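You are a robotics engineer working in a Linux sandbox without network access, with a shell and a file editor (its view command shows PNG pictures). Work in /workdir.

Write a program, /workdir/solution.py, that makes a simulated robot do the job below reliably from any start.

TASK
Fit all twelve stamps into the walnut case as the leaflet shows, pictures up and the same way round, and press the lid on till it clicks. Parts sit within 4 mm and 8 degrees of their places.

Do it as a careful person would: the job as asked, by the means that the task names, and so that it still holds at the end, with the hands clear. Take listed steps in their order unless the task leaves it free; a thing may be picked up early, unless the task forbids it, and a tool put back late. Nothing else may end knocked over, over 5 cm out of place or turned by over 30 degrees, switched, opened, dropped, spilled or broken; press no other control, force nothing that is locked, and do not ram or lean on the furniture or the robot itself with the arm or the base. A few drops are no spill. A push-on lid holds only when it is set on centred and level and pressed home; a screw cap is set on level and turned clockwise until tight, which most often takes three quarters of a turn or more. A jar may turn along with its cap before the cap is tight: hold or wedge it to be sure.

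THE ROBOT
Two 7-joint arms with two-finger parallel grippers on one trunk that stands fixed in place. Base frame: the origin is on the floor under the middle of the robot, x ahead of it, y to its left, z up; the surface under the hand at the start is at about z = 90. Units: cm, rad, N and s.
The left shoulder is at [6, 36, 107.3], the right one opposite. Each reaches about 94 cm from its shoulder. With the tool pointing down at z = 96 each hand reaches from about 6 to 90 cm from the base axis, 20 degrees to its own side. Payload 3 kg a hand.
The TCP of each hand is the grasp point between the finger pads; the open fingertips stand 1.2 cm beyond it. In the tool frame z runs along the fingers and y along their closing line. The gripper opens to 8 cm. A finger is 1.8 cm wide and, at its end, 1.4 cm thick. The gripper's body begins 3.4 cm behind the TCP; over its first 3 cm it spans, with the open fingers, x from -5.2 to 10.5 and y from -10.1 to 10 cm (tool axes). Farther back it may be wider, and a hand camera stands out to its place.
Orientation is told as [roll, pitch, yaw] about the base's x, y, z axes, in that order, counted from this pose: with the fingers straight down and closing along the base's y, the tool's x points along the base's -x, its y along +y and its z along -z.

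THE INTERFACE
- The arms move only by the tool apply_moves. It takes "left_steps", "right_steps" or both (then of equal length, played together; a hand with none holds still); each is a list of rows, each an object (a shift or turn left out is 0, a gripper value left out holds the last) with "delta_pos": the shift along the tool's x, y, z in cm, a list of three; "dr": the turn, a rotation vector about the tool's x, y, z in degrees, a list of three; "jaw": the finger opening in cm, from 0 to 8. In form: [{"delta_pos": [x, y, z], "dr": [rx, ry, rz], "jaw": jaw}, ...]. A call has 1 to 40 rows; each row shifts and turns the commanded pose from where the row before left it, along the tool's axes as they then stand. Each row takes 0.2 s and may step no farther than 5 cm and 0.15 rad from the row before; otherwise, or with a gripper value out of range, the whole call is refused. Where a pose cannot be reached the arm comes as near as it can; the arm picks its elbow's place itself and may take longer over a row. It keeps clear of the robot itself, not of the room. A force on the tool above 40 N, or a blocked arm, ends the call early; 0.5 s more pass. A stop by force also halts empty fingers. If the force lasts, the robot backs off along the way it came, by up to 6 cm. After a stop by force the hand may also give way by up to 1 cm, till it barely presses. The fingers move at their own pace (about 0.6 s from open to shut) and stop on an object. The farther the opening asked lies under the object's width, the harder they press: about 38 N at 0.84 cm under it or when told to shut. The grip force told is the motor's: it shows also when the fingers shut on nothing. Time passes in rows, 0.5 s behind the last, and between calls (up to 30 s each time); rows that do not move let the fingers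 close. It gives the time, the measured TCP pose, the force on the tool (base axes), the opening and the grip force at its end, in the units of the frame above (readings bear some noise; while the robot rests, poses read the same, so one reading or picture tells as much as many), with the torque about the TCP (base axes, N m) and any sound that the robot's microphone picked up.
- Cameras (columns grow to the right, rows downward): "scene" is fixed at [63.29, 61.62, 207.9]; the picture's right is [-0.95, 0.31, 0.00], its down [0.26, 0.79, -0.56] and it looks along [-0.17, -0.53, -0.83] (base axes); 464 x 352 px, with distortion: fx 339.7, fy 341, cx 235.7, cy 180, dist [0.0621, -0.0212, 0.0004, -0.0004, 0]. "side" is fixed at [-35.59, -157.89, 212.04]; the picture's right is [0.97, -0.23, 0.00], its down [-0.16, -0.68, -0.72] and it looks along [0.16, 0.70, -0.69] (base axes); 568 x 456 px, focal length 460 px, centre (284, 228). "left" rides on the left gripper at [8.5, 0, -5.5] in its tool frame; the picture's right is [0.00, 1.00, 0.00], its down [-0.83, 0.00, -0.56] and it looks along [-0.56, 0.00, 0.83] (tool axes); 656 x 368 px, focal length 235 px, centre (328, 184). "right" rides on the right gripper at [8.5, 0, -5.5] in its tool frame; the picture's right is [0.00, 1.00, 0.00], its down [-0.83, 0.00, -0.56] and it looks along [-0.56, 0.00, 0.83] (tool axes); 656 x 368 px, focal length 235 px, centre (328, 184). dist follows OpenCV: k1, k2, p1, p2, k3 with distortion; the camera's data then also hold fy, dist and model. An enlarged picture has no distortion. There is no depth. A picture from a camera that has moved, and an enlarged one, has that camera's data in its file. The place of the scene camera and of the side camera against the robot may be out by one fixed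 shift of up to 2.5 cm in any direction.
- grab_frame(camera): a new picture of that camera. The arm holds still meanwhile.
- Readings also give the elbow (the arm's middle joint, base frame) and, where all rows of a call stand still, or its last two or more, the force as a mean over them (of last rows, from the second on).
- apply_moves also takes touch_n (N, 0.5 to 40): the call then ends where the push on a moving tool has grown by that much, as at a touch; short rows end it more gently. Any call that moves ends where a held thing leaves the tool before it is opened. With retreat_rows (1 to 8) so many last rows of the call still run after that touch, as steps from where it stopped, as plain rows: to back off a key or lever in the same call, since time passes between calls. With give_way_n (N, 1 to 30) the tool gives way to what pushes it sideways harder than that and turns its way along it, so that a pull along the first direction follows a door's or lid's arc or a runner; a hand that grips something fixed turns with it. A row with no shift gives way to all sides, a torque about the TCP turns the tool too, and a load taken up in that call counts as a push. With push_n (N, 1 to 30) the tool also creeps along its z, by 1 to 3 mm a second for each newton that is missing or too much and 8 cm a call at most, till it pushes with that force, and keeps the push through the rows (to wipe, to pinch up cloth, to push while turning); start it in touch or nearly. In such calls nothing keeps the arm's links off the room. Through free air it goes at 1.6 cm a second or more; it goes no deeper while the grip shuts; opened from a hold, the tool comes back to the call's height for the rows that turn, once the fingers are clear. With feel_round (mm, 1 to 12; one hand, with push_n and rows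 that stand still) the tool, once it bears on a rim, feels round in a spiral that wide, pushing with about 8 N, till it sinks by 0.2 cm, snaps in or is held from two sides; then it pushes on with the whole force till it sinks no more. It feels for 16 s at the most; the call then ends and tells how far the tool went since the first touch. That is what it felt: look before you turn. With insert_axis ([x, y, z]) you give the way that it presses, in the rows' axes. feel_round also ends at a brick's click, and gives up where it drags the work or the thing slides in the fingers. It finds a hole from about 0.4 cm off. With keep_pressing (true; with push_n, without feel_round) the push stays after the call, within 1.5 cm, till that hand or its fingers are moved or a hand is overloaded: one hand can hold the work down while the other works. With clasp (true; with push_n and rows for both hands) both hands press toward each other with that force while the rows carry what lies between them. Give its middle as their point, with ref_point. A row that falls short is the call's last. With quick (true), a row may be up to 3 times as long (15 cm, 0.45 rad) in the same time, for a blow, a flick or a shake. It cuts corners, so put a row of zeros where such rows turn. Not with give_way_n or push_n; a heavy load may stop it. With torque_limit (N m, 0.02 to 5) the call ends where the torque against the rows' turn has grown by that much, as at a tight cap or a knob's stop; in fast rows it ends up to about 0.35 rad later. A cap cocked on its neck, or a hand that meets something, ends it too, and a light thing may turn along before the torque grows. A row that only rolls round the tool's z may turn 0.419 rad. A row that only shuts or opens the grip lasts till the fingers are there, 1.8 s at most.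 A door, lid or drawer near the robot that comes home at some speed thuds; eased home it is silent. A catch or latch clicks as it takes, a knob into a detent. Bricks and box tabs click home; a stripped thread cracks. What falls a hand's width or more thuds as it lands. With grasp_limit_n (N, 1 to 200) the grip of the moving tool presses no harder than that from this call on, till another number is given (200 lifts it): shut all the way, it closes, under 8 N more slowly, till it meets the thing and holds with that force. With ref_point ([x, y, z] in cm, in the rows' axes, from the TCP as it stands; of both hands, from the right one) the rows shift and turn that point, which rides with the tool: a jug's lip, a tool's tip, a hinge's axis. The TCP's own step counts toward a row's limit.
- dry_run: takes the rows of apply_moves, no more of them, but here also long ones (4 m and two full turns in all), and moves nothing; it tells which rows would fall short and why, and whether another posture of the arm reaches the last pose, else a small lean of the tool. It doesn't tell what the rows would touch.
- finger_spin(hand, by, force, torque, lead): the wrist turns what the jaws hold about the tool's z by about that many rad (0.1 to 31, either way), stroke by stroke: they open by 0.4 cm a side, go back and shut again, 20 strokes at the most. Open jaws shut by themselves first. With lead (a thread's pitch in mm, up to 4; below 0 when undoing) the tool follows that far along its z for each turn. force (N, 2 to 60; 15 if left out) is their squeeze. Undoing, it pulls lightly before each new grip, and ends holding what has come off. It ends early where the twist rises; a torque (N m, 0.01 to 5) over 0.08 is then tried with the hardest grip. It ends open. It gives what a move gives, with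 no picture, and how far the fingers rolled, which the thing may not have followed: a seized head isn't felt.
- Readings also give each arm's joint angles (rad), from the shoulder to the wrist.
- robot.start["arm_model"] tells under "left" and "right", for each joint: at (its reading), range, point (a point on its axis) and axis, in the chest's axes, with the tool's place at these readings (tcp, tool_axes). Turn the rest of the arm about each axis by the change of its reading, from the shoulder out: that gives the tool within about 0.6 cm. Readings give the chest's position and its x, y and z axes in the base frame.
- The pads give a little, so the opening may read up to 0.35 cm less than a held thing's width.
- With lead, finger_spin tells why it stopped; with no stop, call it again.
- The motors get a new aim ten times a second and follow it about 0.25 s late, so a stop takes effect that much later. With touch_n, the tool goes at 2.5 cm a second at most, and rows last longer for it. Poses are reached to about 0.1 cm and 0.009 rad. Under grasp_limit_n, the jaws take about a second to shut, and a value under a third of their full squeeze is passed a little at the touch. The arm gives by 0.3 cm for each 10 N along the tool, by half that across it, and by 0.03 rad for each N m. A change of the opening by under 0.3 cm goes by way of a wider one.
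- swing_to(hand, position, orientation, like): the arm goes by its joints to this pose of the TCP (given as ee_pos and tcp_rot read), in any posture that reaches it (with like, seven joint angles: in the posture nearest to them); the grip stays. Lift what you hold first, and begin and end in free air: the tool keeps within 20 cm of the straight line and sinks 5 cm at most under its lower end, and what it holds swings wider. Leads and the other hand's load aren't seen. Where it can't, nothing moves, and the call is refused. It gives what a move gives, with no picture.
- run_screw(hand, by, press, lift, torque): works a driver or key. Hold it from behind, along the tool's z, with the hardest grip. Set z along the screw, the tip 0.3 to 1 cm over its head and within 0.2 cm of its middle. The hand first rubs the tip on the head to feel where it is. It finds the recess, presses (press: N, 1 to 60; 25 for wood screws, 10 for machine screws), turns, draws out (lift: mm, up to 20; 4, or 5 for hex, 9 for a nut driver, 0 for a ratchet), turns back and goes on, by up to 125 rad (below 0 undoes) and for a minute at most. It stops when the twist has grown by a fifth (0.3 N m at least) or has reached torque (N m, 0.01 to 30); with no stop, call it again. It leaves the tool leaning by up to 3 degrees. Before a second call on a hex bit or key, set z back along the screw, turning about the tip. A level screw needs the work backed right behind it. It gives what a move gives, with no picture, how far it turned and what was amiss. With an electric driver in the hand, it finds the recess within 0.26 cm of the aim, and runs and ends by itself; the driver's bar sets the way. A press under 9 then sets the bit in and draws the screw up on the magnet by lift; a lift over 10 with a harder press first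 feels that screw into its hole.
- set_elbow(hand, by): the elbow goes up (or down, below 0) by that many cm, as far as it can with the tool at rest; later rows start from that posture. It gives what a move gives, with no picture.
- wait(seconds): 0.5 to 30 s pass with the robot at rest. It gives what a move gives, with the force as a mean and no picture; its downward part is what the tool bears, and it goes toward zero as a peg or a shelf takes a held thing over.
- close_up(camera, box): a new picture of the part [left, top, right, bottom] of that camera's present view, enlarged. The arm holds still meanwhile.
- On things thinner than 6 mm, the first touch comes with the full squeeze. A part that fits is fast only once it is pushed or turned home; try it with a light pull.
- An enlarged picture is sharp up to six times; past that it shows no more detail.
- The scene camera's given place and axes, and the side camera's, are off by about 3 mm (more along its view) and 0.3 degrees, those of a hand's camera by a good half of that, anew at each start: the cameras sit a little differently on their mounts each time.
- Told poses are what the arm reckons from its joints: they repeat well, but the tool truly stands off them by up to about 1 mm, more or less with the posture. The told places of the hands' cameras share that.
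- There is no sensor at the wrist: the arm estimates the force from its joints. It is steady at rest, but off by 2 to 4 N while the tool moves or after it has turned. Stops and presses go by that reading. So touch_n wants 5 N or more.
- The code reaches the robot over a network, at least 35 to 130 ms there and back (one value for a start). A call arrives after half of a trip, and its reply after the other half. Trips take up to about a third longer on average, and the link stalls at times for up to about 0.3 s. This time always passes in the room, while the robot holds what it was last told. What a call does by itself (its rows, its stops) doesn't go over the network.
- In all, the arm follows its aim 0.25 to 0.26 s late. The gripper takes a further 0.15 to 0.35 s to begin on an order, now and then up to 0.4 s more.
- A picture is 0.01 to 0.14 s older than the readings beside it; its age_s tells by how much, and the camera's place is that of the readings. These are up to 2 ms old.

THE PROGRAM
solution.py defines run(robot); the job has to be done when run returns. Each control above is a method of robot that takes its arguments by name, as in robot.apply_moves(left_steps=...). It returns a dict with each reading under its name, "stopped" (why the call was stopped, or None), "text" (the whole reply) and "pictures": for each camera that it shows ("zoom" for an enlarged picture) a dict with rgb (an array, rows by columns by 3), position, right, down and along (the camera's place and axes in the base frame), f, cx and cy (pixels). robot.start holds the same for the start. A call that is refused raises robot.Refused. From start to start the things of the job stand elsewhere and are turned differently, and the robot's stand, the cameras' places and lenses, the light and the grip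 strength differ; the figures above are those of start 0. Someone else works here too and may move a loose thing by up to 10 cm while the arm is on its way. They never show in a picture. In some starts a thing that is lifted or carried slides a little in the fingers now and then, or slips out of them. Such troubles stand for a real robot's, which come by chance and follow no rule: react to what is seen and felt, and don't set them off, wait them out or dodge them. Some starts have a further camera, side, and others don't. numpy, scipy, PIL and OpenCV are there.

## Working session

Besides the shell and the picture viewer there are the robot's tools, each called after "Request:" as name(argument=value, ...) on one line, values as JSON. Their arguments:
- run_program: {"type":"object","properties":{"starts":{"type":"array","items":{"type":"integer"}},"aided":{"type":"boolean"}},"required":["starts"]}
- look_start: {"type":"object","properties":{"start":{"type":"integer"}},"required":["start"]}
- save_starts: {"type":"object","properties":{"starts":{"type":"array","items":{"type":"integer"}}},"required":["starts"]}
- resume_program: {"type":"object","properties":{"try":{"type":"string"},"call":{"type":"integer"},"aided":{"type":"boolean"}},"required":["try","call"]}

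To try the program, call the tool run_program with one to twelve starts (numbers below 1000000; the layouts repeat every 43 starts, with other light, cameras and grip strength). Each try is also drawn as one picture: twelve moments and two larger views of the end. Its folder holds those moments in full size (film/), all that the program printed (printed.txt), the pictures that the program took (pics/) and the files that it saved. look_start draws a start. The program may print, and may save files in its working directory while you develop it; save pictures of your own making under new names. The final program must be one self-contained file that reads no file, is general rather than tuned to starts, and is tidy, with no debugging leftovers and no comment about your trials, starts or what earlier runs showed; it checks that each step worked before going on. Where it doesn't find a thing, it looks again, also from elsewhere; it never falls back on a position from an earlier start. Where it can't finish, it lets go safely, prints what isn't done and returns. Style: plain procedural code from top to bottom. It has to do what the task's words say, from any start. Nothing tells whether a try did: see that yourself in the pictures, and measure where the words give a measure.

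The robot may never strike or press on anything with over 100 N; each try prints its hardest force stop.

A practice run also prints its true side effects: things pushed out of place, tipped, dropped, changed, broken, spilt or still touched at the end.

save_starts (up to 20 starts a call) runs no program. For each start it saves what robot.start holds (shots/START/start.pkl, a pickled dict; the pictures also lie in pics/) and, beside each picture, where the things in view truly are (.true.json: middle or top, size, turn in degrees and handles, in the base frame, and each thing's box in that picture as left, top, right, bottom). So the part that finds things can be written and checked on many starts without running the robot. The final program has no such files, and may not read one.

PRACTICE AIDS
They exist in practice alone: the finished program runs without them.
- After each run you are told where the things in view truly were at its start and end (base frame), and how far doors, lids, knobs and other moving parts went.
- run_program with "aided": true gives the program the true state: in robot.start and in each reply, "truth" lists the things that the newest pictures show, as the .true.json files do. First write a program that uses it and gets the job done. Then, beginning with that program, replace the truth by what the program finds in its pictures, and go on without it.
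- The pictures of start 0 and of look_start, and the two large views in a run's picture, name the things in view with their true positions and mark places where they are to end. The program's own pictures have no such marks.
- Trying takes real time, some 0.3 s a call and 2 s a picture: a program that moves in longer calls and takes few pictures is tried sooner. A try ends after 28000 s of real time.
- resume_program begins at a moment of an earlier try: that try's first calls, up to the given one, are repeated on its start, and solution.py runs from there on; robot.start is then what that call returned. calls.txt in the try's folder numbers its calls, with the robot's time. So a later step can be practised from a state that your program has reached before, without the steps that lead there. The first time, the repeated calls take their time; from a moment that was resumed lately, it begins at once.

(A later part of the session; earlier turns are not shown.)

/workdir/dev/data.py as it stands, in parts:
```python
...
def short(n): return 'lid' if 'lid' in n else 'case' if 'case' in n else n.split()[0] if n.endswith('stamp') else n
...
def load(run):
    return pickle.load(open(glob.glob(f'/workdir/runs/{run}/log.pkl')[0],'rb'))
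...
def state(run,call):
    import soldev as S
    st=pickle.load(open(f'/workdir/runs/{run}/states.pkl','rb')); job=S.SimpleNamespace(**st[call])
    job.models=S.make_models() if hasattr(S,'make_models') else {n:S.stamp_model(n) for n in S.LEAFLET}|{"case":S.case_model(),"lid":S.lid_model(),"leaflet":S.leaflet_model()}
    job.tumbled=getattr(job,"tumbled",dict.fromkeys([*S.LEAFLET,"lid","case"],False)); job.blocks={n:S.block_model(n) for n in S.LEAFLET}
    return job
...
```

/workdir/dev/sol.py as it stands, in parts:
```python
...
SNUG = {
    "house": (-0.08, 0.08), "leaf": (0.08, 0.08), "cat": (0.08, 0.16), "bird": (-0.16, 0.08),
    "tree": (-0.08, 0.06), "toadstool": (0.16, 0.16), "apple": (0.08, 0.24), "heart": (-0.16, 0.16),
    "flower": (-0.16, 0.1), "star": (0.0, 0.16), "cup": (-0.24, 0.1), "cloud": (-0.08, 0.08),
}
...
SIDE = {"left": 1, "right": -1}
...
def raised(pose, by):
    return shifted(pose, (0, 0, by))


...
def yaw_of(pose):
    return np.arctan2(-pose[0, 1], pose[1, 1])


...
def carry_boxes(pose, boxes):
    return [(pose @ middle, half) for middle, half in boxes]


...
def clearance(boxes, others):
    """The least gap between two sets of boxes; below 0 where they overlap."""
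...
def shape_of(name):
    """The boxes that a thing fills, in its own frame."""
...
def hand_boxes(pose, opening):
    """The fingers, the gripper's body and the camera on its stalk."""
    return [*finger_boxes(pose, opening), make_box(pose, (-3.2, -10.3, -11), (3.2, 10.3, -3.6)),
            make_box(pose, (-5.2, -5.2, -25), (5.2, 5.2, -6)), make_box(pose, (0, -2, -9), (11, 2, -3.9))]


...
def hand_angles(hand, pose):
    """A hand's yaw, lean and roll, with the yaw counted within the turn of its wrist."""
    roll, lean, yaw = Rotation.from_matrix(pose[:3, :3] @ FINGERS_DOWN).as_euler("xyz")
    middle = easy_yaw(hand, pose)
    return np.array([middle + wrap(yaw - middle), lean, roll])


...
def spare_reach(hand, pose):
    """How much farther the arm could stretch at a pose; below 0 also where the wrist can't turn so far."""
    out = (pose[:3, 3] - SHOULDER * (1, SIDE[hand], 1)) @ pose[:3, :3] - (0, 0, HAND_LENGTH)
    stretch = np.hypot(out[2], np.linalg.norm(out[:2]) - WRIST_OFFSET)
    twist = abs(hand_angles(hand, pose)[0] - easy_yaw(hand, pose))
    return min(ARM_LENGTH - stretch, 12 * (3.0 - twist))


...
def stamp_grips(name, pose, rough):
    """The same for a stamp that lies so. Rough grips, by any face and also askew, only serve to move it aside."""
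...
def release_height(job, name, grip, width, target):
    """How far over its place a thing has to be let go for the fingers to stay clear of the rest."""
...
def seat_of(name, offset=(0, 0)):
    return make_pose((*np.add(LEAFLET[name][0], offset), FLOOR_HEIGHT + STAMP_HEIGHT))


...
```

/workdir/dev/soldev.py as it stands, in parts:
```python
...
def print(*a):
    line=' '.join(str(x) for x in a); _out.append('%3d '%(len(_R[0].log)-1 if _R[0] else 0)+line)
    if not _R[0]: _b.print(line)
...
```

Request:
run_program(starts=[430,732,1034,1340,1643,1948,2254,2557,2860,3163,3466,3770], aided=true)

```text
start 430: the program ran to its end; ended at 418 s after 262 calls; force stops 0; side effects: none; picture: runs/032_start430/film.png
truly, at the start (base frame, cm): walnut stamp case middle [76.0, 2.2, 91.0], turned -91.0 degrees; house stamp middle [61.2, 1.8, 91.3], turned -136.0 degrees; bird stamp middle [64.4, -18.9, 91.3], turned -135.0 degrees; leaf stamp middle [78.4, 18.0, 91.3], turned 146.0 degrees; toadstool stamp middle [69.0, 23.5, 91.3], turned 155.0 degrees; cat stamp middle [62.4, 23.6, 91.3], turned 15.0 degrees; tree stamp middle [81.1, -22.3, 91.3], turned 168.0 degrees; heart stamp middle [84.8, -12.1, 91.3], turned -55.0 degrees; star stamp middle [70.2, -15.0, 91.3], turned -91.0 degrees; flower stamp middle [76.2, -14.3, 91.3], turned -170.0 degrees; cup stamp middle [68.8, 16.0, 91.3], turned -1.0 degrees; apple stamp middle [88.8, 22.9, 91.3], turned 148.0 degrees; cloud stamp middle [74.1, 31.7, 91.3], turned -5.0 degrees; stamp case lid middle [78.0, -45.2, 92.2], turned 176.0 degrees
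truly, at the end (base frame, cm): walnut stamp case middle [76.0, 2.1, 91.0], turned -91.0 degrees; house stamp middle [79.2, 7.1, 91.9], turned -91.0 degrees; bird stamp middle [79.1, 2.2, 91.9], turned -91.0 degrees; leaf stamp middle [80.0, -3.0, 91.9], turned -91.0 degrees; toadstool stamp middle [77.1, -1.0, 91.9], turned -91.0 degrees; cat stamp middle [77.0, -3.9, 91.9], turned -91.0 degrees; tree stamp middle [74.1, 9.3, 91.9], turned -91.0 degrees; heart stamp middle [76.2, 6.3, 91.9], turned -91.0 degrees; star stamp middle [76.1, 2.1, 91.9], turned -91.0 degrees; flower stamp middle [73.1, 6.4, 91.9], turned -91.0 degrees; cup stamp middle [73.1, 1.4, 91.9], turned -91.0 degrees; apple stamp middle [74.1, -3.9, 91.9], turned -91.0 degrees; cloud stamp middle [72.0, -3.7, 91.9], turned -91.0 degrees; stamp case lid middle [76.0, 2.1, 93.6], turned -91.0 degrees; ink refill middle [75.0, -74.0, 96.7], turned -90.0 degrees; trim ring middle [75.0, -68.0, 94.0], turned -90.0 degrees
real 299 cpu 29 packed 12 262 All twelve stamps are in their places and the lid has clicked.

start 732: the program ran to its end; ended at 553 s after 302 calls; force stops 0; side effects: none; picture: runs/032_start732/film.png
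truly, at the start (base frame, cm): walnut stamp case middle [76.0, 8.7, 91.0], turned -77.0 degrees; house stamp middle [80.8, -8.7, 91.3], turned 71.0 degrees; bird stamp middle [64.4, 16.3, 91.3], turned 15.0 degrees; leaf stamp middle [72.2, 35.6, 91.3], turned 119.0 degrees; toadstool stamp middle [74.2, 42.5, 91.3], turned 125.0 degrees; cat stamp middle [70.0, 26.3, 91.3], turned 35.0 degrees; tree stamp middle [63.1, -29.0, 91.3], turned -164.0 degrees; heart stamp middle [73.6, -5.4, 91.3], turned -103.0 degrees; star stamp middle [95.7, -18.9, 91.3], turned -161.0 degrees; flower stamp middle [66.9, -15.2, 91.3], turned -17.0 degrees; cup stamp middle [84.0, 40.1, 91.3], turned 49.0 degrees; apple stamp middle [58.4, 15.5, 91.3], turned 119.0 degrees; cloud stamp middle [61.4, 22.5, 91.3], turned 37.0 degrees; stamp case lid middle [82.5, -36.6, 92.2], turned -63.0 degrees; pen barrel middle [75.0, -52.0, 95.5], turned -90.0 degrees
truly, at the end (base frame, cm): walnut stamp case middle [76.1, 8.9, 91.0], turned -77.0 degrees; house stamp middle [78.0, 14.5, 91.9], turned -77.0 degrees; bird stamp middle [79.0, 9.7, 91.9], turned -77.0 degrees; leaf stamp middle [81.1, 4.9, 91.9], turned -77.0 degrees; toadstool stamp middle [77.9, 6.1, 91.9], turned -77.0 degrees; cat stamp middle [78.5, 3.2, 91.9], turned -77.0 degrees; tree stamp middle [72.6, 15.4, 91.9], turned -77.0 degrees; heart stamp middle [75.3, 12.9, 91.9], turned -78.0 degrees; star stamp middle [76.2, 8.8, 91.9], turned -77.0 degrees; flower stamp middle [72.4, 12.3, 91.9], turned -77.0 degrees; cup stamp middle [73.4, 7.4, 91.9], turned -78.0 degrees; apple stamp middle [75.7, 2.6, 91.9], turned -77.0 degrees; cloud stamp middle [73.6, 2.3, 91.9], turned -77.0 degrees; stamp case lid middle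 [76.1, 8.9, 93.6], turned -77.0 degrees; ink refill middle [75.0, -64.0, 96.7], turned -90.0 degrees; trim ring middle [75.0, -58.0, 94.0], turned -90.0 degrees
truly, parts that move: top drawer slides from 0 (shut) to 475 (open) mm: 0 at the start, 0 to 0 on the way, 0 at the end; right stock cupboard door turns from 0 (shut) to 108 (open) degrees: 0 at the start, 0 to 0 on the way, 0 at the end
real 388 cpu 54 packed 12 302 All twelve stamps are in their places and the lid has clicked.

start 1034: the program ran to its end; ended at 454 s after 260 calls; force stops 0; side effects: none; picture: runs/032_start1034/film.png
truly, at the start (base frame, cm): walnut stamp case middle [74.1, -2.7, 91.0], turned -92.0 degrees; house stamp middle [59.6, -12.1, 91.3], turned 91.0 degrees; bird stamp middle [63.8, 7.9, 91.3], turned 175.0 degrees; leaf stamp middle [83.5, 23.3, 91.3], turned 67.0 degrees; toadstool stamp middle [64.1, -3.9, 91.3], turned -31.0 degrees; cat stamp middle [63.1, 19.8, 91.3], turned -124.0 degrees; tree stamp middle [60.1, -20.5, 91.3], turned -2.0 degrees; heart stamp middle [69.7, -15.4, 91.3], turned -136.0 degrees; star stamp middle [69.6, -23.9, 91.3], turned 129.0 degrees; flower stamp middle [76.1, -24.3, 91.3], turned 21.0 degrees; cup stamp middle [71.1, 13.9, 91.3], turned 32.0 degrees; apple stamp middle [76.7, 20.7, 91.3], turned 149.0 degrees; cloud stamp middle [70.1, 24.1, 91.3], turned 157.0 degrees; stamp case lid middle [68.2, -42.0, 92.2], turned -58.0 degrees
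truly, at the end (base frame, cm): walnut stamp case middle [74.3, -2.7, 91.0], turned -92.0 degrees; house stamp middle [77.6, 2.3, 91.9], turned -92.0 degrees; bird stamp middle [77.4, -2.7, 91.9], turned -92.0 degrees; leaf stamp middle [78.2, -7.9, 91.9], turned -92.0 degrees; toadstool stamp middle [75.4, -5.9, 91.9], turned -92.0 degrees; cat stamp middle [75.2, -8.8, 91.9], turned -92.0 degrees; tree stamp middle [72.8, 4.5, 91.9], turned -92.0 degrees; heart stamp middle [74.6, 1.4, 91.9], turned -93.0 degrees; star stamp middle [74.5, -2.6, 91.9], turned -92.0 degrees; flower stamp middle [71.6, 1.6, 91.9], turned -92.0 degrees; cup stamp middle [71.5, -3.4, 91.9], turned -93.0 degrees; apple stamp middle [72.3, -8.6, 91.9], turned -92.0 degrees; cloud stamp middle [70.2, -8.4, 91.9], turned -92.0 degrees; stamp case lid middle [74.3, -2.7, 93.6], turned -92.0 degrees; pen barrel middle [75.0, -67.0, 95.5], turned -90.0 degrees; ink refill middle [75.0, -79.0, 96.7], turned -90.0 degrees
truly, parts that move: left stock cupboard door turns from 0 (shut) to 108 (open) degrees: 0 at the start, 0 to 0 on the way, 0 at the end
real 322 cpu 30 packed 12 260 All twelve stamps are in their places and the lid has clicked.

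start 1340: the program ran to its end; ended at 480 s after 300 calls; force stops 0; side effects: none; picture: runs/032_start1340/film.png
truly, at the start (base frame, cm): walnut stamp case middle [79.9, 11.4, 91.0], turned -91.0 degrees; house stamp middle [64.3, -18.8, 91.3], turned 127.0 degrees; bird stamp middle [60.4, -1.6, 91.3], turned -13.0 degrees; leaf stamp middle [60.4, 36.7, 91.3], turned -103.0 degrees; toadstool stamp middle [80.4, 27.1, 91.3], turned -143.0 degrees; cat stamp middle [68.1, 30.5, 91.3], turned 178.0 degrees; tree stamp middle [69.5, -9.0, 91.3], turned 33.0 degrees; heart stamp middle [62.2, 4.7, 91.3], turned -73.0 degrees; star stamp middle [74.7, -19.3, 91.3], turned -109.0 degrees; flower stamp middle [74.1, 24.0, 91.3], turned -88.0 degrees; cup stamp middle [79.2, -7.1, 91.3], turned 83.0 degrees; apple stamp middle [67.6, 11.8, 91.3], turned -141.0 degrees; cloud stamp middle [89.4, 41.6, 91.3], turned 174.0 degrees; stamp case lid middle [94.3, -28.0, 92.2], turned -172.0 degrees
truly, at the end (base frame, cm): walnut stamp case middle [80.1, 11.4, 91.0], turned -91.0 degrees; house stamp middle [83.3, 16.4, 91.9], turned -91.0 degrees; bird stamp middle [83.2, 11.5, 91.9], turned -91.0 degrees; leaf stamp middle [84.1, 6.3, 91.9], turned -91.0 degrees; toadstool stamp middle [81.2, 8.3, 91.9], turned -91.0 degrees; cat stamp middle [81.1, 5.3, 91.9], turned -91.0 degrees; tree stamp middle [78.3, 18.5, 91.9], turned -91.0 degrees; heart stamp middle [80.3, 15.5, 91.9], turned -91.0 degrees; star stamp middle [80.2, 11.4, 91.9], turned -91.0 degrees; flower stamp middle [77.3, 15.6, 91.9], turned -91.0 degrees; cup stamp middle [77.2, 10.7, 91.9], turned -91.0 degrees; apple stamp middle [78.2, 5.4, 91.9], turned -91.0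 degrees; cloud stamp middle [76.0, 5.5, 91.9], turned -91.0 degrees; stamp case lid middle [80.1, 11.4, 93.6], turned -91.0 degrees; ink refill middle [75.0, -64.0, 96.7], turned -90.0 degrees; trim ring middle [75.0, -58.0, 94.0], turned -90.0 degrees
real 374 cpu 50 packed 12 300 All twelve stamps are in their places and the lid has clicked.

start 1643: the program ran to its end; ended at 192 s after 116 calls; force stops 0; side effects: none; picture: runs/032_start1643/film.png
truly, at the start (base frame, cm): walnut stamp case middle [76.9, -7.4, 91.0], turned -79.0 degrees; house stamp middle [68.6, -49.3, 91.3], turned -148.0 degrees; bird stamp middle [64.8, -28.1, 91.3], turned 120.0 degrees; leaf stamp middle [78.8, 7.5, 91.3], turned 25.0 degrees; toadstool stamp middle [63.6, 5.0, 91.3], turned -170.0 degrees; cat stamp middle [75.1, 16.1, 91.3], turned 32.0 degrees; tree stamp middle [77.9, -34.2, 91.3], turned 79.0 degrees; heart stamp middle [62.9, -17.4, 91.3], turned -101.0 degrees; star stamp middle [67.1, -38.1, 91.3], turned 93.0 degrees; flower stamp middle [61.2, -10.1, 91.3], turned -75.0 degrees; cup stamp middle [67.3, 16.9, 91.3], turned 134.0 degrees; apple stamp middle [65.6, -3.0, 91.3], turned 92.0 degrees; cloud stamp middle [93.2, 24.8, 91.3], turned 127.0 degrees; stamp case lid middle [84.2, -47.8, 92.2], turned -91.0 degrees
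truly, at the end (base frame, cm): walnut stamp case middle [77.1, -7.3, 91.0], turned -80.0 degrees; house stamp middle [79.2, -1.8, 91.9], turned -80.0 degrees; bird stamp middle [64.8, -28.1, 91.3], turned 120.0 degrees; leaf stamp middle [70.0, 7.6, 91.3], turned -20.0 degrees; toadstool stamp middle [63.6, 5.0, 91.3], turned -170.0 degrees; cat stamp middle [75.1, 16.1, 91.3], turned 32.0 degrees; tree stamp middle [77.9, -34.2, 91.3], turned 79.0 degrees; heart stamp middle [62.9, -17.4, 91.3], turned -101.0 degrees; star stamp middle [67.1, -38.1, 91.3], turned 93.0 degrees; flower stamp middle [61.2, -10.1, 91.3], turned -75.0 degrees; cup stamp middle [67.3, 16.9, 91.3], turned 134.0 degrees; apple stamp middle [65.6, -3.0, 91.3], turned 92.0 degrees; cloud stamp middle [93.2, 24.8, 91.3], turned 127.0 degrees; stamp case lid middle [84.2, -47.8, 92.2], turned -91.0 degrees; pen barrel middle [75.0, -67.0, 95.5], turned -90.0 degrees; pen parts block middle [75.0, -73.0, 92.2], turned -90.0 degrees
truly, parts that move: left stock cupboard door turns from 0 (shut) to 108 (open) degrees: 0 at the start, 0 to 0 on the way, 0 at the end
real 151 cpu 20 packed 1 116 Not done: the lid is off; not packed: leaf, cat, bird, tree, toadstool, apple, heart, flower, star, cup, cloud

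start 1948: the program ran to its end; ended at 462 s after 263 calls; force stops 0; side effects: none; picture: runs/032_start1948/film.png
truly, at the start (base frame, cm): walnut stamp case middle [66.5, 1.1, 91.0], turned -9.0 degrees; house stamp middle [60.9, -13.3, 91.3], turned 84.0 degrees; bird stamp middle [68.3, -44.2, 91.3], turned 94.0 degrees; leaf stamp middle [59.5, 19.2, 91.3], turned -59.0 degrees; toadstool stamp middle [67.8, 29.3, 91.3], turned 130.0 degrees; cat stamp middle [81.9, 17.6, 91.3], turned 148.0 degrees; tree stamp middle [69.2, -12.6, 91.3], turned 66.0 degrees; heart stamp middle [68.7, -20.9, 91.3], turned 125.0 degrees; star stamp middle [81.8, 6.8, 91.3], turned 83.0 degrees; flower stamp middle [62.8, -20.6, 91.3], turned -99.0 degrees; cup stamp middle [67.1, 21.5, 91.3], turned 48.0 degrees; apple stamp middle [60.1, 28.4, 91.3], turned -117.0 degrees; cloud stamp middle [74.7, 29.3, 91.3], turned 72.0 degrees; stamp case lid middle [87.8, -36.4, 92.2], turned -144.0 degrees
truly, at the end (base frame, cm): walnut stamp case middle [66.7, 1.3, 91.0], turned -8.0 degrees; house stamp middle [62.1, 5.1, 91.9], turned -8.0 degrees; bird stamp middle [67.0, 4.4, 91.9], turned -8.0 degrees; leaf stamp middle [72.3, 4.7, 91.9], turned -8.0 degrees; toadstool stamp middle [69.9, 2.0, 91.9], turned -8.0 degrees; cat stamp middle [72.8, 1.6, 91.9], turned -8.0 degrees; tree stamp middle [59.4, 0.4, 91.9], turned -8.0 degrees; heart stamp middle [62.6, 2.0, 91.9], turned -8.0 degrees; star stamp middle [66.6, 1.5, 91.9], turned -8.0 degrees; flower stamp middle [62.1, -1.0, 91.9], turned -8.0 degrees; cup stamp middle [67.1, -1.6, 91.9], turned -8.0 degrees; apple stamp middle [72.4, -1.3, 91.9], turned -8.0 degrees; cloud stamp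 middle [71.9, -3.4, 91.9], turned -8.0 degrees; stamp case lid middle [66.7, 1.3, 93.6], turned 172.0 degrees; ink refill middle [75.0, -74.0, 96.7], turned -90.0 degrees; trim ring middle [75.0, -68.0, 94.0], turned -90.0 degrees
truly, parts that move: left stock cupboard door turns from 0 (shut) to 108 (open) degrees: 0 at the start, 0 to 0 on the way, 0 at the end
real 336 cpu 37 packed 12 263 All twelve stamps are in their places and the lid has clicked.

start 2254: the program ran to its end; ended at 407 s after 248 calls; force stops 0; side effects: none; picture: runs/032_start2254/film.png
truly, at the start (base frame, cm): walnut stamp case middle [76.1, 11.0, 91.0], turned 95.0 degrees; house stamp middle [65.0, -14.6, 91.3], turned -169.0 degrees; bird stamp middle [71.2, -6.0, 91.3], turned 85.0 degrees; leaf stamp middle [73.0, 28.2, 91.3], turned -72.0 degrees; toadstool stamp middle [60.3, 38.6, 91.3], turned 89.0 degrees; cat stamp middle [88.8, 38.6, 91.3], turned 5.0 degrees; tree stamp middle [65.7, 21.0, 91.3], turned 12.0 degrees; heart stamp middle [61.5, 1.3, 91.3], turned -3.0 degrees; star stamp middle [80.1, -3.0, 91.3], turned 116.0 degrees; flower stamp middle [82.3, -10.1, 91.3], turned -89.0 degrees; cup stamp middle [59.3, 11.4, 91.3], turned -26.0 degrees; apple stamp middle [66.8, 4.1, 91.3], turned 84.0 degrees; cloud stamp middle [60.2, 33.9, 91.3], turned 176.0 degrees; stamp case lid middle [74.8, -37.1, 92.2], turned 137.0 degrees
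truly, at the end (base frame, cm): walnut stamp case middle [76.3, 11.1, 91.0], turned 95.0 degrees; house stamp middle [78.9, 16.4, 91.9], turned -85.0 degrees; bird stamp middle [79.3, 11.5, 91.9], turned -85.0 degrees; leaf stamp middle [80.7, 6.4, 91.9], turned -85.0 degrees; toadstool stamp middle [77.7, 8.1, 91.9], turned -84.0 degrees; cat stamp middle [77.9, 5.1, 91.9], turned -85.0 degrees; tree stamp middle [73.8, 18.0, 91.9], turned -85.0 degrees; heart stamp middle [76.0, 15.1, 91.9], turned -85.0 degrees; star stamp middle [76.4, 11.1, 91.9], turned -86.0 degrees; flower stamp middle [73.1, 15.0, 91.9], turned -85.0 degrees; cup stamp middle [73.5, 10.0, 91.9], turned -85.0 degrees; apple stamp middle [75.0, 5.0, 91.9], turned -85.0 degrees; cloud stamp middle [72.7, 4.9, 91.9], turned -85.0 degrees; stamp case lid middle [76.3, 11.1, 93.6], turned -85.0 degrees; ink refill middle [75.0, -64.0, 96.7], turned -90.0 degrees; trim ring middle [75.0, -58.0, 94.0], turned -90.0 degrees
real 293 cpu 29 packed 12 248 All twelve stamps are in their places and the lid has clicked.

start 2557: the program ran to its end; ended at 460 s after 246 calls; force stops 0; side effects: none; picture: runs/032_start2557/film.png
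truly, at the start (base frame, cm): walnut stamp case middle [75.4, -3.0, 91.0], turned -90.0 degrees; house stamp middle [86.6, -35.9, 91.3], turned 11.0 degrees; bird stamp middle [64.8, -7.5, 91.3], turned 57.0 degrees; leaf stamp middle [64.0, 14.1, 91.3], turned 120.0 degrees; toadstool stamp middle [61.3, 5.0, 91.3], turned -177.0 degrees; cat stamp middle [63.2, 24.3, 91.3], turned 129.0 degrees; tree stamp middle [78.0, -16.2, 91.3], turned -128.0 degrees; heart stamp middle [70.3, -20.1, 91.3], turned 150.0 degrees; star stamp middle [65.2, -27.4, 91.3], turned 154.0 degrees; flower stamp middle [60.5, -21.6, 91.3], turned 90.0 degrees; cup stamp middle [72.1, 15.9, 91.3], turned 19.0 degrees; apple stamp middle [88.3, 16.6, 91.3], turned 12.0 degrees; cloud stamp middle [74.4, 10.5, 91.3], turned 178.0 degrees; stamp case lid middle [69.5, -42.1, 92.2], turned 90.0 degrees
truly, at the end (base frame, cm): walnut stamp case middle [75.5, -3.0, 91.0], turned -89.0 degrees; house stamp middle [78.6, 2.1, 91.9], turned -89.0 degrees; bird stamp middle [78.6, -2.8, 91.9], turned -89.0 degrees; leaf stamp middle [79.7, -8.0, 91.9], turned -89.0 degrees; toadstool stamp middle [76.7, -6.0, 91.9], turned -90.0 degrees; cat stamp middle [76.7, -9.0, 91.9], turned -89.0 degrees; tree stamp middle [73.5, 4.1, 91.9], turned -89.0 degrees; heart stamp middle [75.6, 1.2, 91.9], turned -89.0 degrees; star stamp middle [75.7, -3.0, 91.9], turned -90.0 degrees; flower stamp middle [72.6, 1.2, 91.9], turned -89.0 degrees; cup stamp middle [72.7, -3.8, 91.9], turned -90.0 degrees; apple stamp middle [73.8, -9.0, 91.9], turned -89.0 degrees; cloud stamp middle [71.7, -9.0, 91.9], turned -89.0 degrees; stamp case lid middle [75.5, -3.0, 93.6], turned 91.0 degrees; pen barrel middle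 [75.0, -67.0, 95.5], turned -90.0 degrees; ink refill middle [75.0, -79.0, 96.7], turned -90.0 degrees
truly, parts that move: left stock cupboard door turns from 0 (shut) to 108 (open) degrees: 0 at the start, 0 to 0 on the way, 0 at the end
real 312 cpu 27 packed 12 246 All twelve stamps are in their places and the lid has clicked.

start 2860: the program ran to its end; ended at 417 s after 251 calls; force stops 0; side effects: none; picture: runs/032_start2860/film.png
truly, at the start (base frame, cm): walnut stamp case middle [78.6, -16.3, 91.0], turned 97.0 degrees; house stamp middle [63.2, -26.7, 91.3], turned 2.0 degrees; bird stamp middle [65.6, -8.3, 91.3], turned -179.0 degrees; leaf stamp middle [70.2, 25.9, 91.3], turned -63.0 degrees; toadstool stamp middle [85.1, 19.9, 91.3], turned -166.0 degrees; cat stamp middle [70.2, 10.2, 91.3], turned 24.0 degrees; tree stamp middle [58.9, -35.2, 91.3], turned -21.0 degrees; heart stamp middle [84.5, -35.9, 91.3], turned 68.0 degrees; star stamp middle [59.6, -20.1, 91.3], turned -89.0 degrees; flower stamp middle [59.4, 12.3, 91.3], turned 26.0 degrees; cup stamp middle [79.2, 6.8, 91.3], turned -163.0 degrees; apple stamp middle [92.2, 17.3, 91.3], turned -48.0 degrees; cloud stamp middle [75.9, -0.4, 91.3], turned 26.0 degrees; stamp case lid middle [71.3, -38.5, 92.2], turned 180.0 degrees; leaflet middle [98.5, -12.1, 103.3], turned -88.0 degrees
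truly, at the end (base frame, cm): walnut stamp case middle [78.8, -16.3, 91.0], turned 97.0 degrees; house stamp middle [81.3, -10.9, 91.9], turned -83.0 degrees; bird stamp middle [81.8, -15.8, 91.9], turned -83.0 degrees; leaf stamp middle [83.5, -20.8, 91.9], turned -83.0 degrees; toadstool stamp middle [80.3, -19.3, 91.9], turned -84.0 degrees; cat stamp middle [80.7, -22.2, 91.9], turned -83.0 degrees; tree stamp middle [76.1, -9.5, 91.9], turned -83.0 degrees; heart stamp middle [78.5, -12.2, 91.9], turned -83.0 degrees; star stamp middle [79.0, -16.2, 91.9], turned -83.0 degrees; flower stamp middle [75.5, -12.5, 91.9], turned -83.0 degrees; cup stamp middle [76.1, -17.4, 91.9], turned -83.0 degrees; apple stamp middle [77.8, -22.5, 91.9], turned -83.0 degrees; cloud stamp middle [75.6, -22.6, 91.9], turned -83.0 degrees; stamp case lid middle [78.8, -16.3, 93.6], turned -83.0 degrees; pen barrel middle [75.0, -67.0, 95.5], turned -90.0 degrees; ink refill middle [75.0, -79.0, 96.7], turned -90.0 degrees
truly, parts that move: left stock cupboard door turns from 0 (shut) to 108 (open) degrees: 0 at the start, 0 to 0 on the way, 0 at the end
real 306 cpu 29 packed 12 251 All twelve stamps are in their places and the lid has clicked.

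start 3163: the program ran to its end; ended at 428 s after 253 calls; force stops 0; side effects: none; picture: runs/032_start3163/film.png
truly, at the start (base frame, cm): walnut stamp case middle [79.0, -4.0, 91.0], turned -88.0 degrees; house stamp middle [61.5, -26.7, 91.3], turned 173.0 degrees; bird stamp middle [68.7, -1.1, 91.3], turned 65.0 degrees; leaf stamp middle [74.5, 16.6, 91.3], turned 153.0 degrees; toadstool stamp middle [58.9, -2.6, 91.3], turned 73.0 degrees; cat stamp middle [74.7, 9.3, 91.3], turned -177.0 degrees; tree stamp middle [75.9, -28.3, 91.3], turned -121.0 degrees; heart stamp middle [75.7, -18.1, 91.3], turned 91.0 degrees; star stamp middle [82.9, -26.0, 91.3], turned 41.0 degrees; flower stamp middle [80.9, -17.7, 91.3], turned -164.0 degrees; cup stamp middle [66.0, 6.5, 91.3], turned -102.0 degrees; apple stamp middle [66.8, 19.9, 91.3], turned 62.0 degrees; cloud stamp middle [60.9, -8.2, 91.3], turned -27.0 degrees; stamp case lid middle [86.5, -44.0, 92.2], turned 126.0 degrees
truly, at the end (base frame, cm): walnut stamp case middle [79.1, -4.0, 91.0], turned -89.0 degrees; house stamp middle [82.0, 1.0, 91.9], turned -88.0 degrees; bird stamp middle [82.1, -4.0, 91.9], turned -88.0 degrees; leaf stamp middle [83.3, -9.0, 91.9], turned -88.0 degrees; toadstool stamp middle [80.3, -7.1, 91.9], turned -88.0 degrees; cat stamp middle [80.4, -10.0, 91.9], turned -88.0 degrees; tree stamp middle [76.9, 3.0, 91.9], turned -88.0 degrees; heart stamp middle [79.1, 0.1, 91.9], turned -88.0 degrees; star stamp middle [79.2, -4.1, 91.9], turned -88.0 degrees; flower stamp middle [76.0, 0.1, 91.9], turned -88.0 degrees; cup stamp middle [76.2, -4.9, 91.9], turned -89.0 degrees; apple stamp middle [77.5, -10.1, 91.9], turned -88.0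 degrees; cloud stamp middle [75.3, -10.1, 91.9], turned -88.0 degrees; stamp case lid middle [79.1, -4.0, 93.6], turned 91.0 degrees; pen barrel middle [75.0, -67.0, 95.5], turned -90.0 degrees; ink refill middle [75.0, -79.0, 96.7], turned -90.0 degrees
truly, parts that move: right stock cupboard door turns from 0 (shut) to 108 (open) degrees: 0 at the start, 0 to 0 on the way, 0 at the end; left stock cupboard door turns from 0 (shut) to 108 (open) degrees: 0 at the start, 0 to 0 on the way, 0 at the end
real 319 cpu 31 packed 12 253 All twelve stamps are in their places and the lid has clicked.

start 3466: the program ran to its end; ended at 395 s after 247 calls; force stops 0; side effects: none; picture: runs/032_start3466/film.png
truly, at the start (base frame, cm): walnut stamp case middle [75.0, -20.1, 91.0], turned -72.0 degrees; house stamp middle [92.7, -44.8, 91.3], turned 124.0 degrees; bird stamp middle [84.8, -39.0, 91.3], turned -81.0 degrees; leaf stamp middle [75.0, -2.9, 91.3], turned 112.0 degrees; toadstool stamp middle [84.0, -5.9, 91.3], turned 78.0 degrees; cat stamp middle [78.7, 8.1, 91.3], turned 24.0 degrees; tree stamp middle [77.5, -40.2, 91.3], turned 154.0 degrees; heart stamp middle [70.1, -42.1, 91.3], turned 30.0 degrees; star stamp middle [62.3, -31.3, 91.3], turned -126.0 degrees; flower stamp middle [68.1, -2.2, 91.3], turned 42.0 degrees; cup stamp middle [62.0, -16.4, 91.3], turned 66.0 degrees; apple stamp middle [62.3, -4.1, 91.3], turned 97.0 degrees; cloud stamp middle [83.1, 0.3, 91.3], turned -45.0 degrees; stamp case lid middle [70.2, -56.6, 92.2], turned -174.0 degrees
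truly, at the end (base frame, cm): walnut stamp case middle [75.1, -19.9, 91.0], turned -72.0 degrees; house stamp middle [76.4, -14.1, 91.9], turned -72.0 degrees; bird stamp middle [77.9, -18.8, 91.9], turned -72.0 degrees; leaf stamp middle [80.5, -23.4, 91.9], turned -72.0 degrees; toadstool stamp middle [77.1, -22.4, 91.9], turned -71.0 degrees; cat stamp middle [78.0, -25.2, 91.9], turned -71.0 degrees; tree stamp middle [71.0, -13.8, 91.9], turned -72.0 degrees; heart stamp middle [73.9, -15.9, 91.9], turned -72.0 degrees; star stamp middle [75.2, -19.8, 91.9], turned -72.0 degrees; flower stamp middle [71.0, -16.9, 91.9], turned -72.0 degrees; cup stamp middle [72.6, -21.5, 91.9], turned -72.0 degrees; apple stamp middle [75.2, -26.2, 91.9], turned -71.0 degrees; cloud stamp middle [73.3, -26.7, 91.9], turned -71.0 degrees; stamp case lid middle [75.1, -19.9, 93.6], turned -72.0 degrees; pen barrel middle [75.0, -77.0, 95.5], turned -90.0 degrees; pen parts block middle [75.0, -83.0, 92.2], turned -90.0 degrees
truly, parts that move: left stock cupboard door turns from 0 (shut) to 108 (open) degrees: 0 at the start, 0 to 0 on the way, 0 at the end
real 300 cpu 30 packed 12 247 All twelve stamps are in their places and the lid has clicked.

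start 3770: the program ran to its end; ended at 477 s after 266 calls; force stops 0; side effects: none; picture: runs/032_start3770/film.png
truly, at the start (base frame, cm): walnut stamp case middle [75.5, 3.5, 91.0], turned -90.0 degrees; house stamp middle [70.5, -14.8, 91.3], turned 104.0 degrees; bird stamp middle [64.0, 1.6, 91.3], turned 150.0 degrees; leaf stamp middle [83.1, 27.3, 91.3], turned 54.0 degrees; toadstool stamp middle [63.7, 22.8, 91.3], turned 144.0 degrees; cat stamp middle [70.3, 26.4, 91.3], turned -162.0 degrees; tree stamp middle [79.7, -19.1, 91.3], turned -38.0 degrees; heart stamp middle [62.1, -6.4, 91.3], turned 77.0 degrees; star stamp middle [68.8, -8.1, 91.3], turned 4.0 degrees; flower stamp middle [59.9, -16.0, 91.3], turned -179.0 degrees; cup stamp middle [95.7, 34.2, 91.3], turned 155.0 degrees; apple stamp middle [71.7, 18.1, 91.3], turned 153.0 degrees; cloud stamp middle [59.8, 16.1, 91.3], turned 115.0 degrees; stamp case lid middle [69.4, -40.2, 92.2], turned -94.0 degrees
truly, at the end (base frame, cm): walnut stamp case middle [75.6, 3.6, 91.0], turned -89.0 degrees; house stamp middle [78.6, 8.7, 91.9], turned -90.0 degrees; bird stamp middle [78.7, 3.7, 91.9], turned -89.0 degrees; leaf stamp middle [79.7, -1.4, 91.9], turned -89.0 degrees; toadstool stamp middle [76.7, 0.4, 91.9], turned -89.0 degrees; cat stamp middle [76.8, -2.5, 91.9], turned -89.0 degrees; tree stamp middle [73.5, 10.6, 91.9], turned -89.0 degrees; heart stamp middle [75.7, 7.7, 91.9], turned -90.0 degrees; star stamp middle [75.7, 3.5, 91.9], turned -90.0 degrees; flower stamp middle [72.6, 7.7, 91.9], turned -89.0 degrees; cup stamp middle [72.7, 2.8, 91.9], turned -90.0 degrees; apple stamp middle [73.8, -2.5, 91.9], turned -89.0 degrees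; cloud stamp middle [71.7, -2.4, 91.9], turned -89.0 degrees; stamp case lid middle [75.6, 3.6, 93.6], turned -89.0 degrees; ink refill middle [75.0, -69.0, 96.7], turned -90.0 degrees; trim ring middle [75.0, -63.0, 94.0], turned -90.0 degrees
truly, parts that move: right stock cupboard door turns from 0 (shut) to 108 (open) degrees: 0 at the start, 0 to 0 on the way, 0 at the end
real 336 cpu 31 packed 12 266 All twelve stamps are in their places and the lid has clicked.
```

```bash
cd /workdir/dev; ./d 032_start1643 | sed -n '/ leaf \(left\|right\)/,$p' | cut -c1-150 | head -70; ./p slips.py '032_*'
```

```text
 41 leaf left cost 1.4 w 1.9 open 3.5 yaw/lean [-200 20.] at [70.21 7.78]
 44 track leaf .99 1.0 [-.06 .09 -.09] 
 46 grip 1.82 1.92
 48 held 1.0 .9 [.02 .01 -.03 0 -.1 -.1] loose 1.0 [.03 .01 0 -.2 -.4 -.1]
 51 ASIDE 0
 51 leaf left cost 1.0 w 5.9 open 7.5 yaw/lean [-110 20.] at [70.21 7.78]
 53 track leaf .98 1.0 [.1 .01 -.11] 
 55 grip 5.82 5.92
 57 held .99 1.0 [0 0 -.06 -.1 0 -.1] loose 1.0 [0 0 -.06 -.4 0 0]
 60 ASIDE 0
 60 leaf left cost .8 w 5.9 open 7.5 yaw/lean [-110 20.] at [70.21 7.78]
 62 track leaf .99 1.0 [-.06 -.01 -.1] 
 64 grip 5.82 5.92
 66 held 1.0 1.0 [0 .01 -.06 0 0 .1] loose 1.0 [0 .01 -.06 -.3 0 .1]
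 69 ASIDE 0
 69 leaf left cost .8 w 5.9 open 7.5 yaw/lean [-110 20.] at [70.21 7.78]
 71 track leaf .99 1.0 [.02 -.03 -.12] 
 73 grip 5.82 5.92
 75 held .97 1.0 [0 0 -.06 0 0 0] loose .97 [0 0 -.07 .1 0 0]
 78 ASIDE 0
 78 leaf left cost 1.0 w 5.9 open 7.5 yaw/lean [-110 30.] at [70.21 7.78]
 80 track leaf .99 1.0 [.05 -.01 -.1] 
 82 grip 5.82 5.92
 84 held 1.0 1.0 [0 .05 -.05 .1 0 0] loose 1.0 [0 .05 -.05 .8 -.1 0]
 87 ASIDE 0
 87 leaf left cost 1.1 w 5.9 open 7.5 yaw/lean [-110 10.] at [70.21 7.78]
 89 track leaf .98 1.0 [.01 -.03 -.06] 
 91 grip 5.82 5.92
 93 held .86 1.0 [0 -.02 -.05 0 0 -.2] loose .86 [0 -.02 -.05 0 -.2 -.1]
 96 ASIDE 0
 96 leaf right cost 1.2 w 1.9 open 3.5 yaw/lean [160 20.] at [70.21 7.78]
 99 track leaf .99 1.0 [0 .11 -.07] 
101 grip 1.82 1.92
103 held .99 .9 [-.04 .01 -.04 0 -.1 -.1] loose .99 [-.03 .01 -.02 -.1 -.3 -.1]
106 ASIDE 0
106 leaf right cost 1.0 w 1.9 open 3.5 yaw/lean [160 30.] at [70.21 7.78]
108 track leaf .99 1.0 [-.03 -.07 .03] 
110 grip 1.82 1.92
112 held .98 .9 [.03 .01 .01 0 0 -.3] loose .98 [.03 .01 .01 -.1 0 -.3]
115 MISS [-.22 .12 .03 .1 .1 -.2] []
116 Not done: the lid is off; not packed: leaf, cat, bird, tree, toadstool, apple, heart, flower, star, cup, cloud
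032_start1340 218 cloud npacked 11 calls 1 dt 2.2 moved 14 landed 2 from src 11 from hand z 91.0 tilt 90 to case 30
032_start1948 236 lid npacked 12 calls 1 dt 2.0 moved 11 landed 0 from src 11 from hand z 92.2 tilt 0 to case 43
032_start3770 110 tree npacked 4 calls 1 dt 5.0 moved 20 landed 15 from src 4 from hand z 91.3 tilt 0 to case 20
032_start430 127 apple npacked 6 calls 1 dt 3.4 moved 24 landed 14 from src 9 from hand z 91.3 tilt 0 to case 11
032_start430 202 cup npacked 10 calls 1 dt 1.9 moved 4 landed 0 from src 4 from hand z 91.3 tilt 0 to case 15
032_start732 84 cat npacked 2 calls 1 dt 3.0 moved 14 landed 9 from src 10 from hand z 91.3 tilt 180 to case 14
```

```bash
cd /workdir/dev && ./d 032_start1643 | sed -n '1,/ leaf \(left\|right\)/p' | cut -c1-150 | grep -v " spot" ; cat > /tmp/a.py <<'E'
from data import *
from sol import *
job=state('032_start1643',41)
print(job.poses['leaflet'][:3,3],np.degrees(yaw_of(job.poses['leaflet'])))
for r in ('030_start1041',):
    P=state(r,7)['poses'] if 0 else state(r,7).poses; print(P['leaflet'][:3,3],np.degrees(yaw_of(P['leaflet'])))
print([t for e in load('032_start1643') for t in e[2].get('truth',[]) if 'leaflet' in t['name']][:1])
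E
./p /tmp/a.py
```

```text
 3 leaflet .70 [90.09 -5.13]
 13 leaflet .51 [92.73 8.95]
 17 leaflet .80 [89.87 -5.35]
 25 case .98 1.0 [-.13 -.09 -.06 -.1 .4 .1]
 25 house right cost .9 w 5.9 open 7.5 yaw/lean [191. 20.] at [79.07 -1.78]
 27 track house 1.0 1.0 [.1 -.09 -.01] 
 29 grip 5.82 5.92
 29 way [-9. -9.] [9. 9.] [.12 -.12] [.12 -.12]
 31 held 1.0 1.0 [0 -.01 -.53 .5 0 -.1] loose 1.0 [.01 .01 -.49 1.5 .8 -.9]
 31 case .74 .52 [-.03 .05 .08 -.5 .3 -.7]
 31 miss [.09 -.25 .55 .4 -.1 .5]
 33 held .97 1.0 [0 -.05 -.06 .2 0 0] loose .96 [0 .01 .02 1.1 .1 -.1]
 33 case .7 .58 [.02 .08 .01 -.7 .4 .4]
 33 miss [.06 -.03 -.08 .3 0 -.5]
 35 held .96 1.0 [0 0 .01 .1 0 0] loose .96 [0 .05 .08 .8 .1 0]
 35 case .75 .58 [-.04 -.02 .03 -.7 .4 -.2]
 35 miss [-.01 -.05 -.01 .4 0 .1]
 36 in .05 [1.7, .1, -.6] 54.6
 37 held .93 1.0 [0 .01 .01 .1 0 0] loose .93 [0 .04 .06 .6 .1 0]
 37 off [.02 .03 .02 0 0 .2] .01
 41 case .95 .83 [.02 .05 -.15 .5 .3 .2]
 41 house 1.0 [-.06 .04 .2] (-.08, .08) free 1.0 [.15 -.2 .1]
 41 ASIDE 0
 41 leaf left cost 1.4 w 1.9 open 3.5 yaw/lean [-200 20.] at [70.21 7.78]
[89.87 -5.35 90.  ] -100.09897608862654
[89.87 -4.69 90.  ] -100.09897608862654
[{'name': 'leaflet', 'centre': [99.1, -6.9, 103.3], 'size': [42.0, 19.3, 26.5], 'yaw': -100.0, 'tilt': 0, 'foot_top_z': [90.0, 116.5]}]
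```

```bash
cd /workdir/dev && cat > /tmp/a.py <<'E'
from data import *
from sol import *
job=state('032_start1643',41); name='leaf'; T=job.poses['case']@seat_of(name,SNUG[name]); L=carry_boxes(job.poses['leaflet'],shape_of('leaflet'))
for c,g,w in stamp_grips(name,T,False):
    if abs(g[:2,3]).max()>.1 or c>5: continue
    P=T@g
    print(np.degrees(hand_angles('right',P)).round(),w,'reach',[round(min(spare_reach(h,raised(P,z)) for z in(0,5)),1) for h in SIDE],'leaflet',[round(clearance([b],L),1) for b in hand_boxes(P,w)[4:]],release_height(job,name,g,w,T))
E
./p /tmp/a.py | sed 's/np.float64//g'
```

```text
[100.  20.  -0.] 1.92 reach [(-5.1), (-1.3)] leaflet [(0.2), (5.5), (6.3)] 0.05
[100.  10.  -0.] 1.92 reach [(-7.4), (-0.7)] leaflet [(-0.2), (4.8), (5.1)] 0.75
[100.  30.  -0.] 1.92 reach [(-3.1), (-2.0)] leaflet [(0.6), (6.1), (7.4)] 0.05
[100.  -0.  -0.] 1.92 reach [(-9.9), (-0.2)] leaflet [(-0.7), (4.0), (3.9)] None
[100.  40.  -0.] 1.92 reach [(-1.4), (-2.6)] leaflet [(0.5), (5.9), (7.7)] 0.05
[-80.  20.   0.] 1.92 reach [(-15.1), (0.7)] leaflet [(-1.5), (2.6), (6.9)] None
[-80.  10.   0.] 1.92 reach [(-12.5), (0.3)] leaflet [(-1.1), (3.3), (7.1)] None
[-80.  30.   0.] 1.92 reach [(-17.7), (1.0)] leaflet [(-2.0), (1.8), (6.6)] None
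[-80.   0.   0.] 1.92 reach [(-9.9), (-0.2)] leaflet [(-0.7), (4.0), (7.3)] None
[-80.  40.   0.] 1.92 reach [(-20.2), (1.1)] leaflet [(-2.4), (1.1), (6.2)] None
[10. 20.  0.] 5.920000000000001 reach [(-15.7), (-7.9)] leaflet [(1.6), (1.7), (7.2)] 0.05
[10. 10.  0.] 5.920000000000001 reach [(-12.7), (-4.0)] leaflet [(2.3), (2.8), (7.8)] 0.05
[10. 30.  0.] 5.920000000000001 reach [(-18.5), (-11.7)] leaflet [(1.0), (0.5), (6.6)] 0.05
[10. -0.  0.] 5.920000000000001 reach [(-9.9), (-0.2)] leaflet [(3.0), (4.0), (8.3)] 0.05
[10. 40.  0.] 5.920000000000001 reach [(-21.2), (-15.4)] leaflet [(-0.8), (-3.5), (5.1)] None
[190.  20.  -0.] 5.920000000000001 reach [(-4.6), (6.9)] leaflet [(4.7), (6.8), (2.6)] 0.05
[190.  10.  -0.] 5.920000000000001 reach [(-7.1), (3.5)] leaflet [(3.8), (5.4), (0.8)] 0.05
[190.  30.  -0.] 5.920000000000001 reach [(-2.4), (9.6)] leaflet [(5.5), (8.1), (4.5)] 0.05
[190.   0.  -0.] 5.920000000000001 reach [(-9.9), (-0.2)] leaflet [(3.0), (4.0), (-0.8)] None
[190.  40.  -0.] 5.920000000000001 reach [(-0.6), (9.7)] leaflet [(6.2), (9.3), (6.5)] 0.05
```

```bash
cd /workdir/dev && cat > /tmp/a.py <<'E'
from data import *
import os
n=0
for d in sorted(glob.glob('/workdir/runs/0[123]*_start*/states.pkl')):
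    run=d.split('/')[-2]
    if run[:3] in('017','030','031','014','025','026','027','028'): continue
    log=load(run); st=pickle.load(open(d,'rb')); T={}; touched=set(); n+=1; out={}
    for i,(c,k,r) in enumerate(log):
        s=st.get(i-1) or st.get(i)
        if s and s.get('held'): touched.add(s['held'])
        for t in r.get('truth',[]):
            m=short(t['name'])
            T.setdefault(m,t)
            dd=np.subtract(t['centre'],T[m]['centre'])[:2]
            if m not in touched and np.linalg.norm(dd)>2: out[m]=(out.get(m,(i,))[0],dd.round(1).tolist(),t['yaw']-T[m]['yaw'],len(s['packed']) if s else 0)
    if out: print(run,out)
print(n)
E
./p /tmp/a.py | cut -c1-200
```

```text
010_start0 {'toadstool': (97, [5.6, 0.4], 22.0, 5)}
010_start2 {'flower': (146, [1.3, -7.6], 6.0, 8)}
011_start2 {'house': (24, [5.0, -1.9], -10.0, 0)}
013_start1 {'cup': (236, [9.3, 0.7], -4.0, 10)}
013_start7 {'cat': (74, [6.2, 1.8], -358.0, 2)}
018_start13 {'house': (44, [-2.6, 4.3], 2.0, 0)}
018_start19 {'apple': (120, [8.0, -5.1], 5.0, 6)}
018_start28 {'case': (194, [-0.6, 2.6], 4.0, 8)}
018_start3 {'house': (27, [-8.4, 1.5], 5.0, 0)}
018_start6 {'house': (40, [0.2, -5.4], 2.0, 0)}
022_start4 {'house': (30, [-6.7, -2.7], 0.0, 0)}
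023_start16 {'bird': (102, [-7.9, 5.1], 1.0, 3)}
023_start21 {'lid': (234, [9.3, -3.2], -7.0, 12)}
023_start8 {'toadstool': (118, [-6.2, -0.9], 3.0, 5)}
024_start25 {'leaf': (58, [2.5, 5.7], 5.0, 1)}
024_start99 {'star': (245, [-2.0, -6.2], 1.0, 9)}
029_start62 {'case': (82, [5.1, 0.7], -1.0, 12)}
029_start97 {'house': (41, [0.4, -5.2], 1.0, 0)}
032_start2557 {'star': (176, [6.6, 1.0], -6.0, 9)}
032_start2860 {'house': (27, [5.4, 3.4], 5.0, 0)}
032_start3770 {'tree': (100, [1.8, -7.7], 4.0, 4)}
032_start732 {'house': (33, [0.9, -5.2], 1.0, 0), 'leaflet': (279, [4.6, -86.1], -1.0, 12)}
76
```

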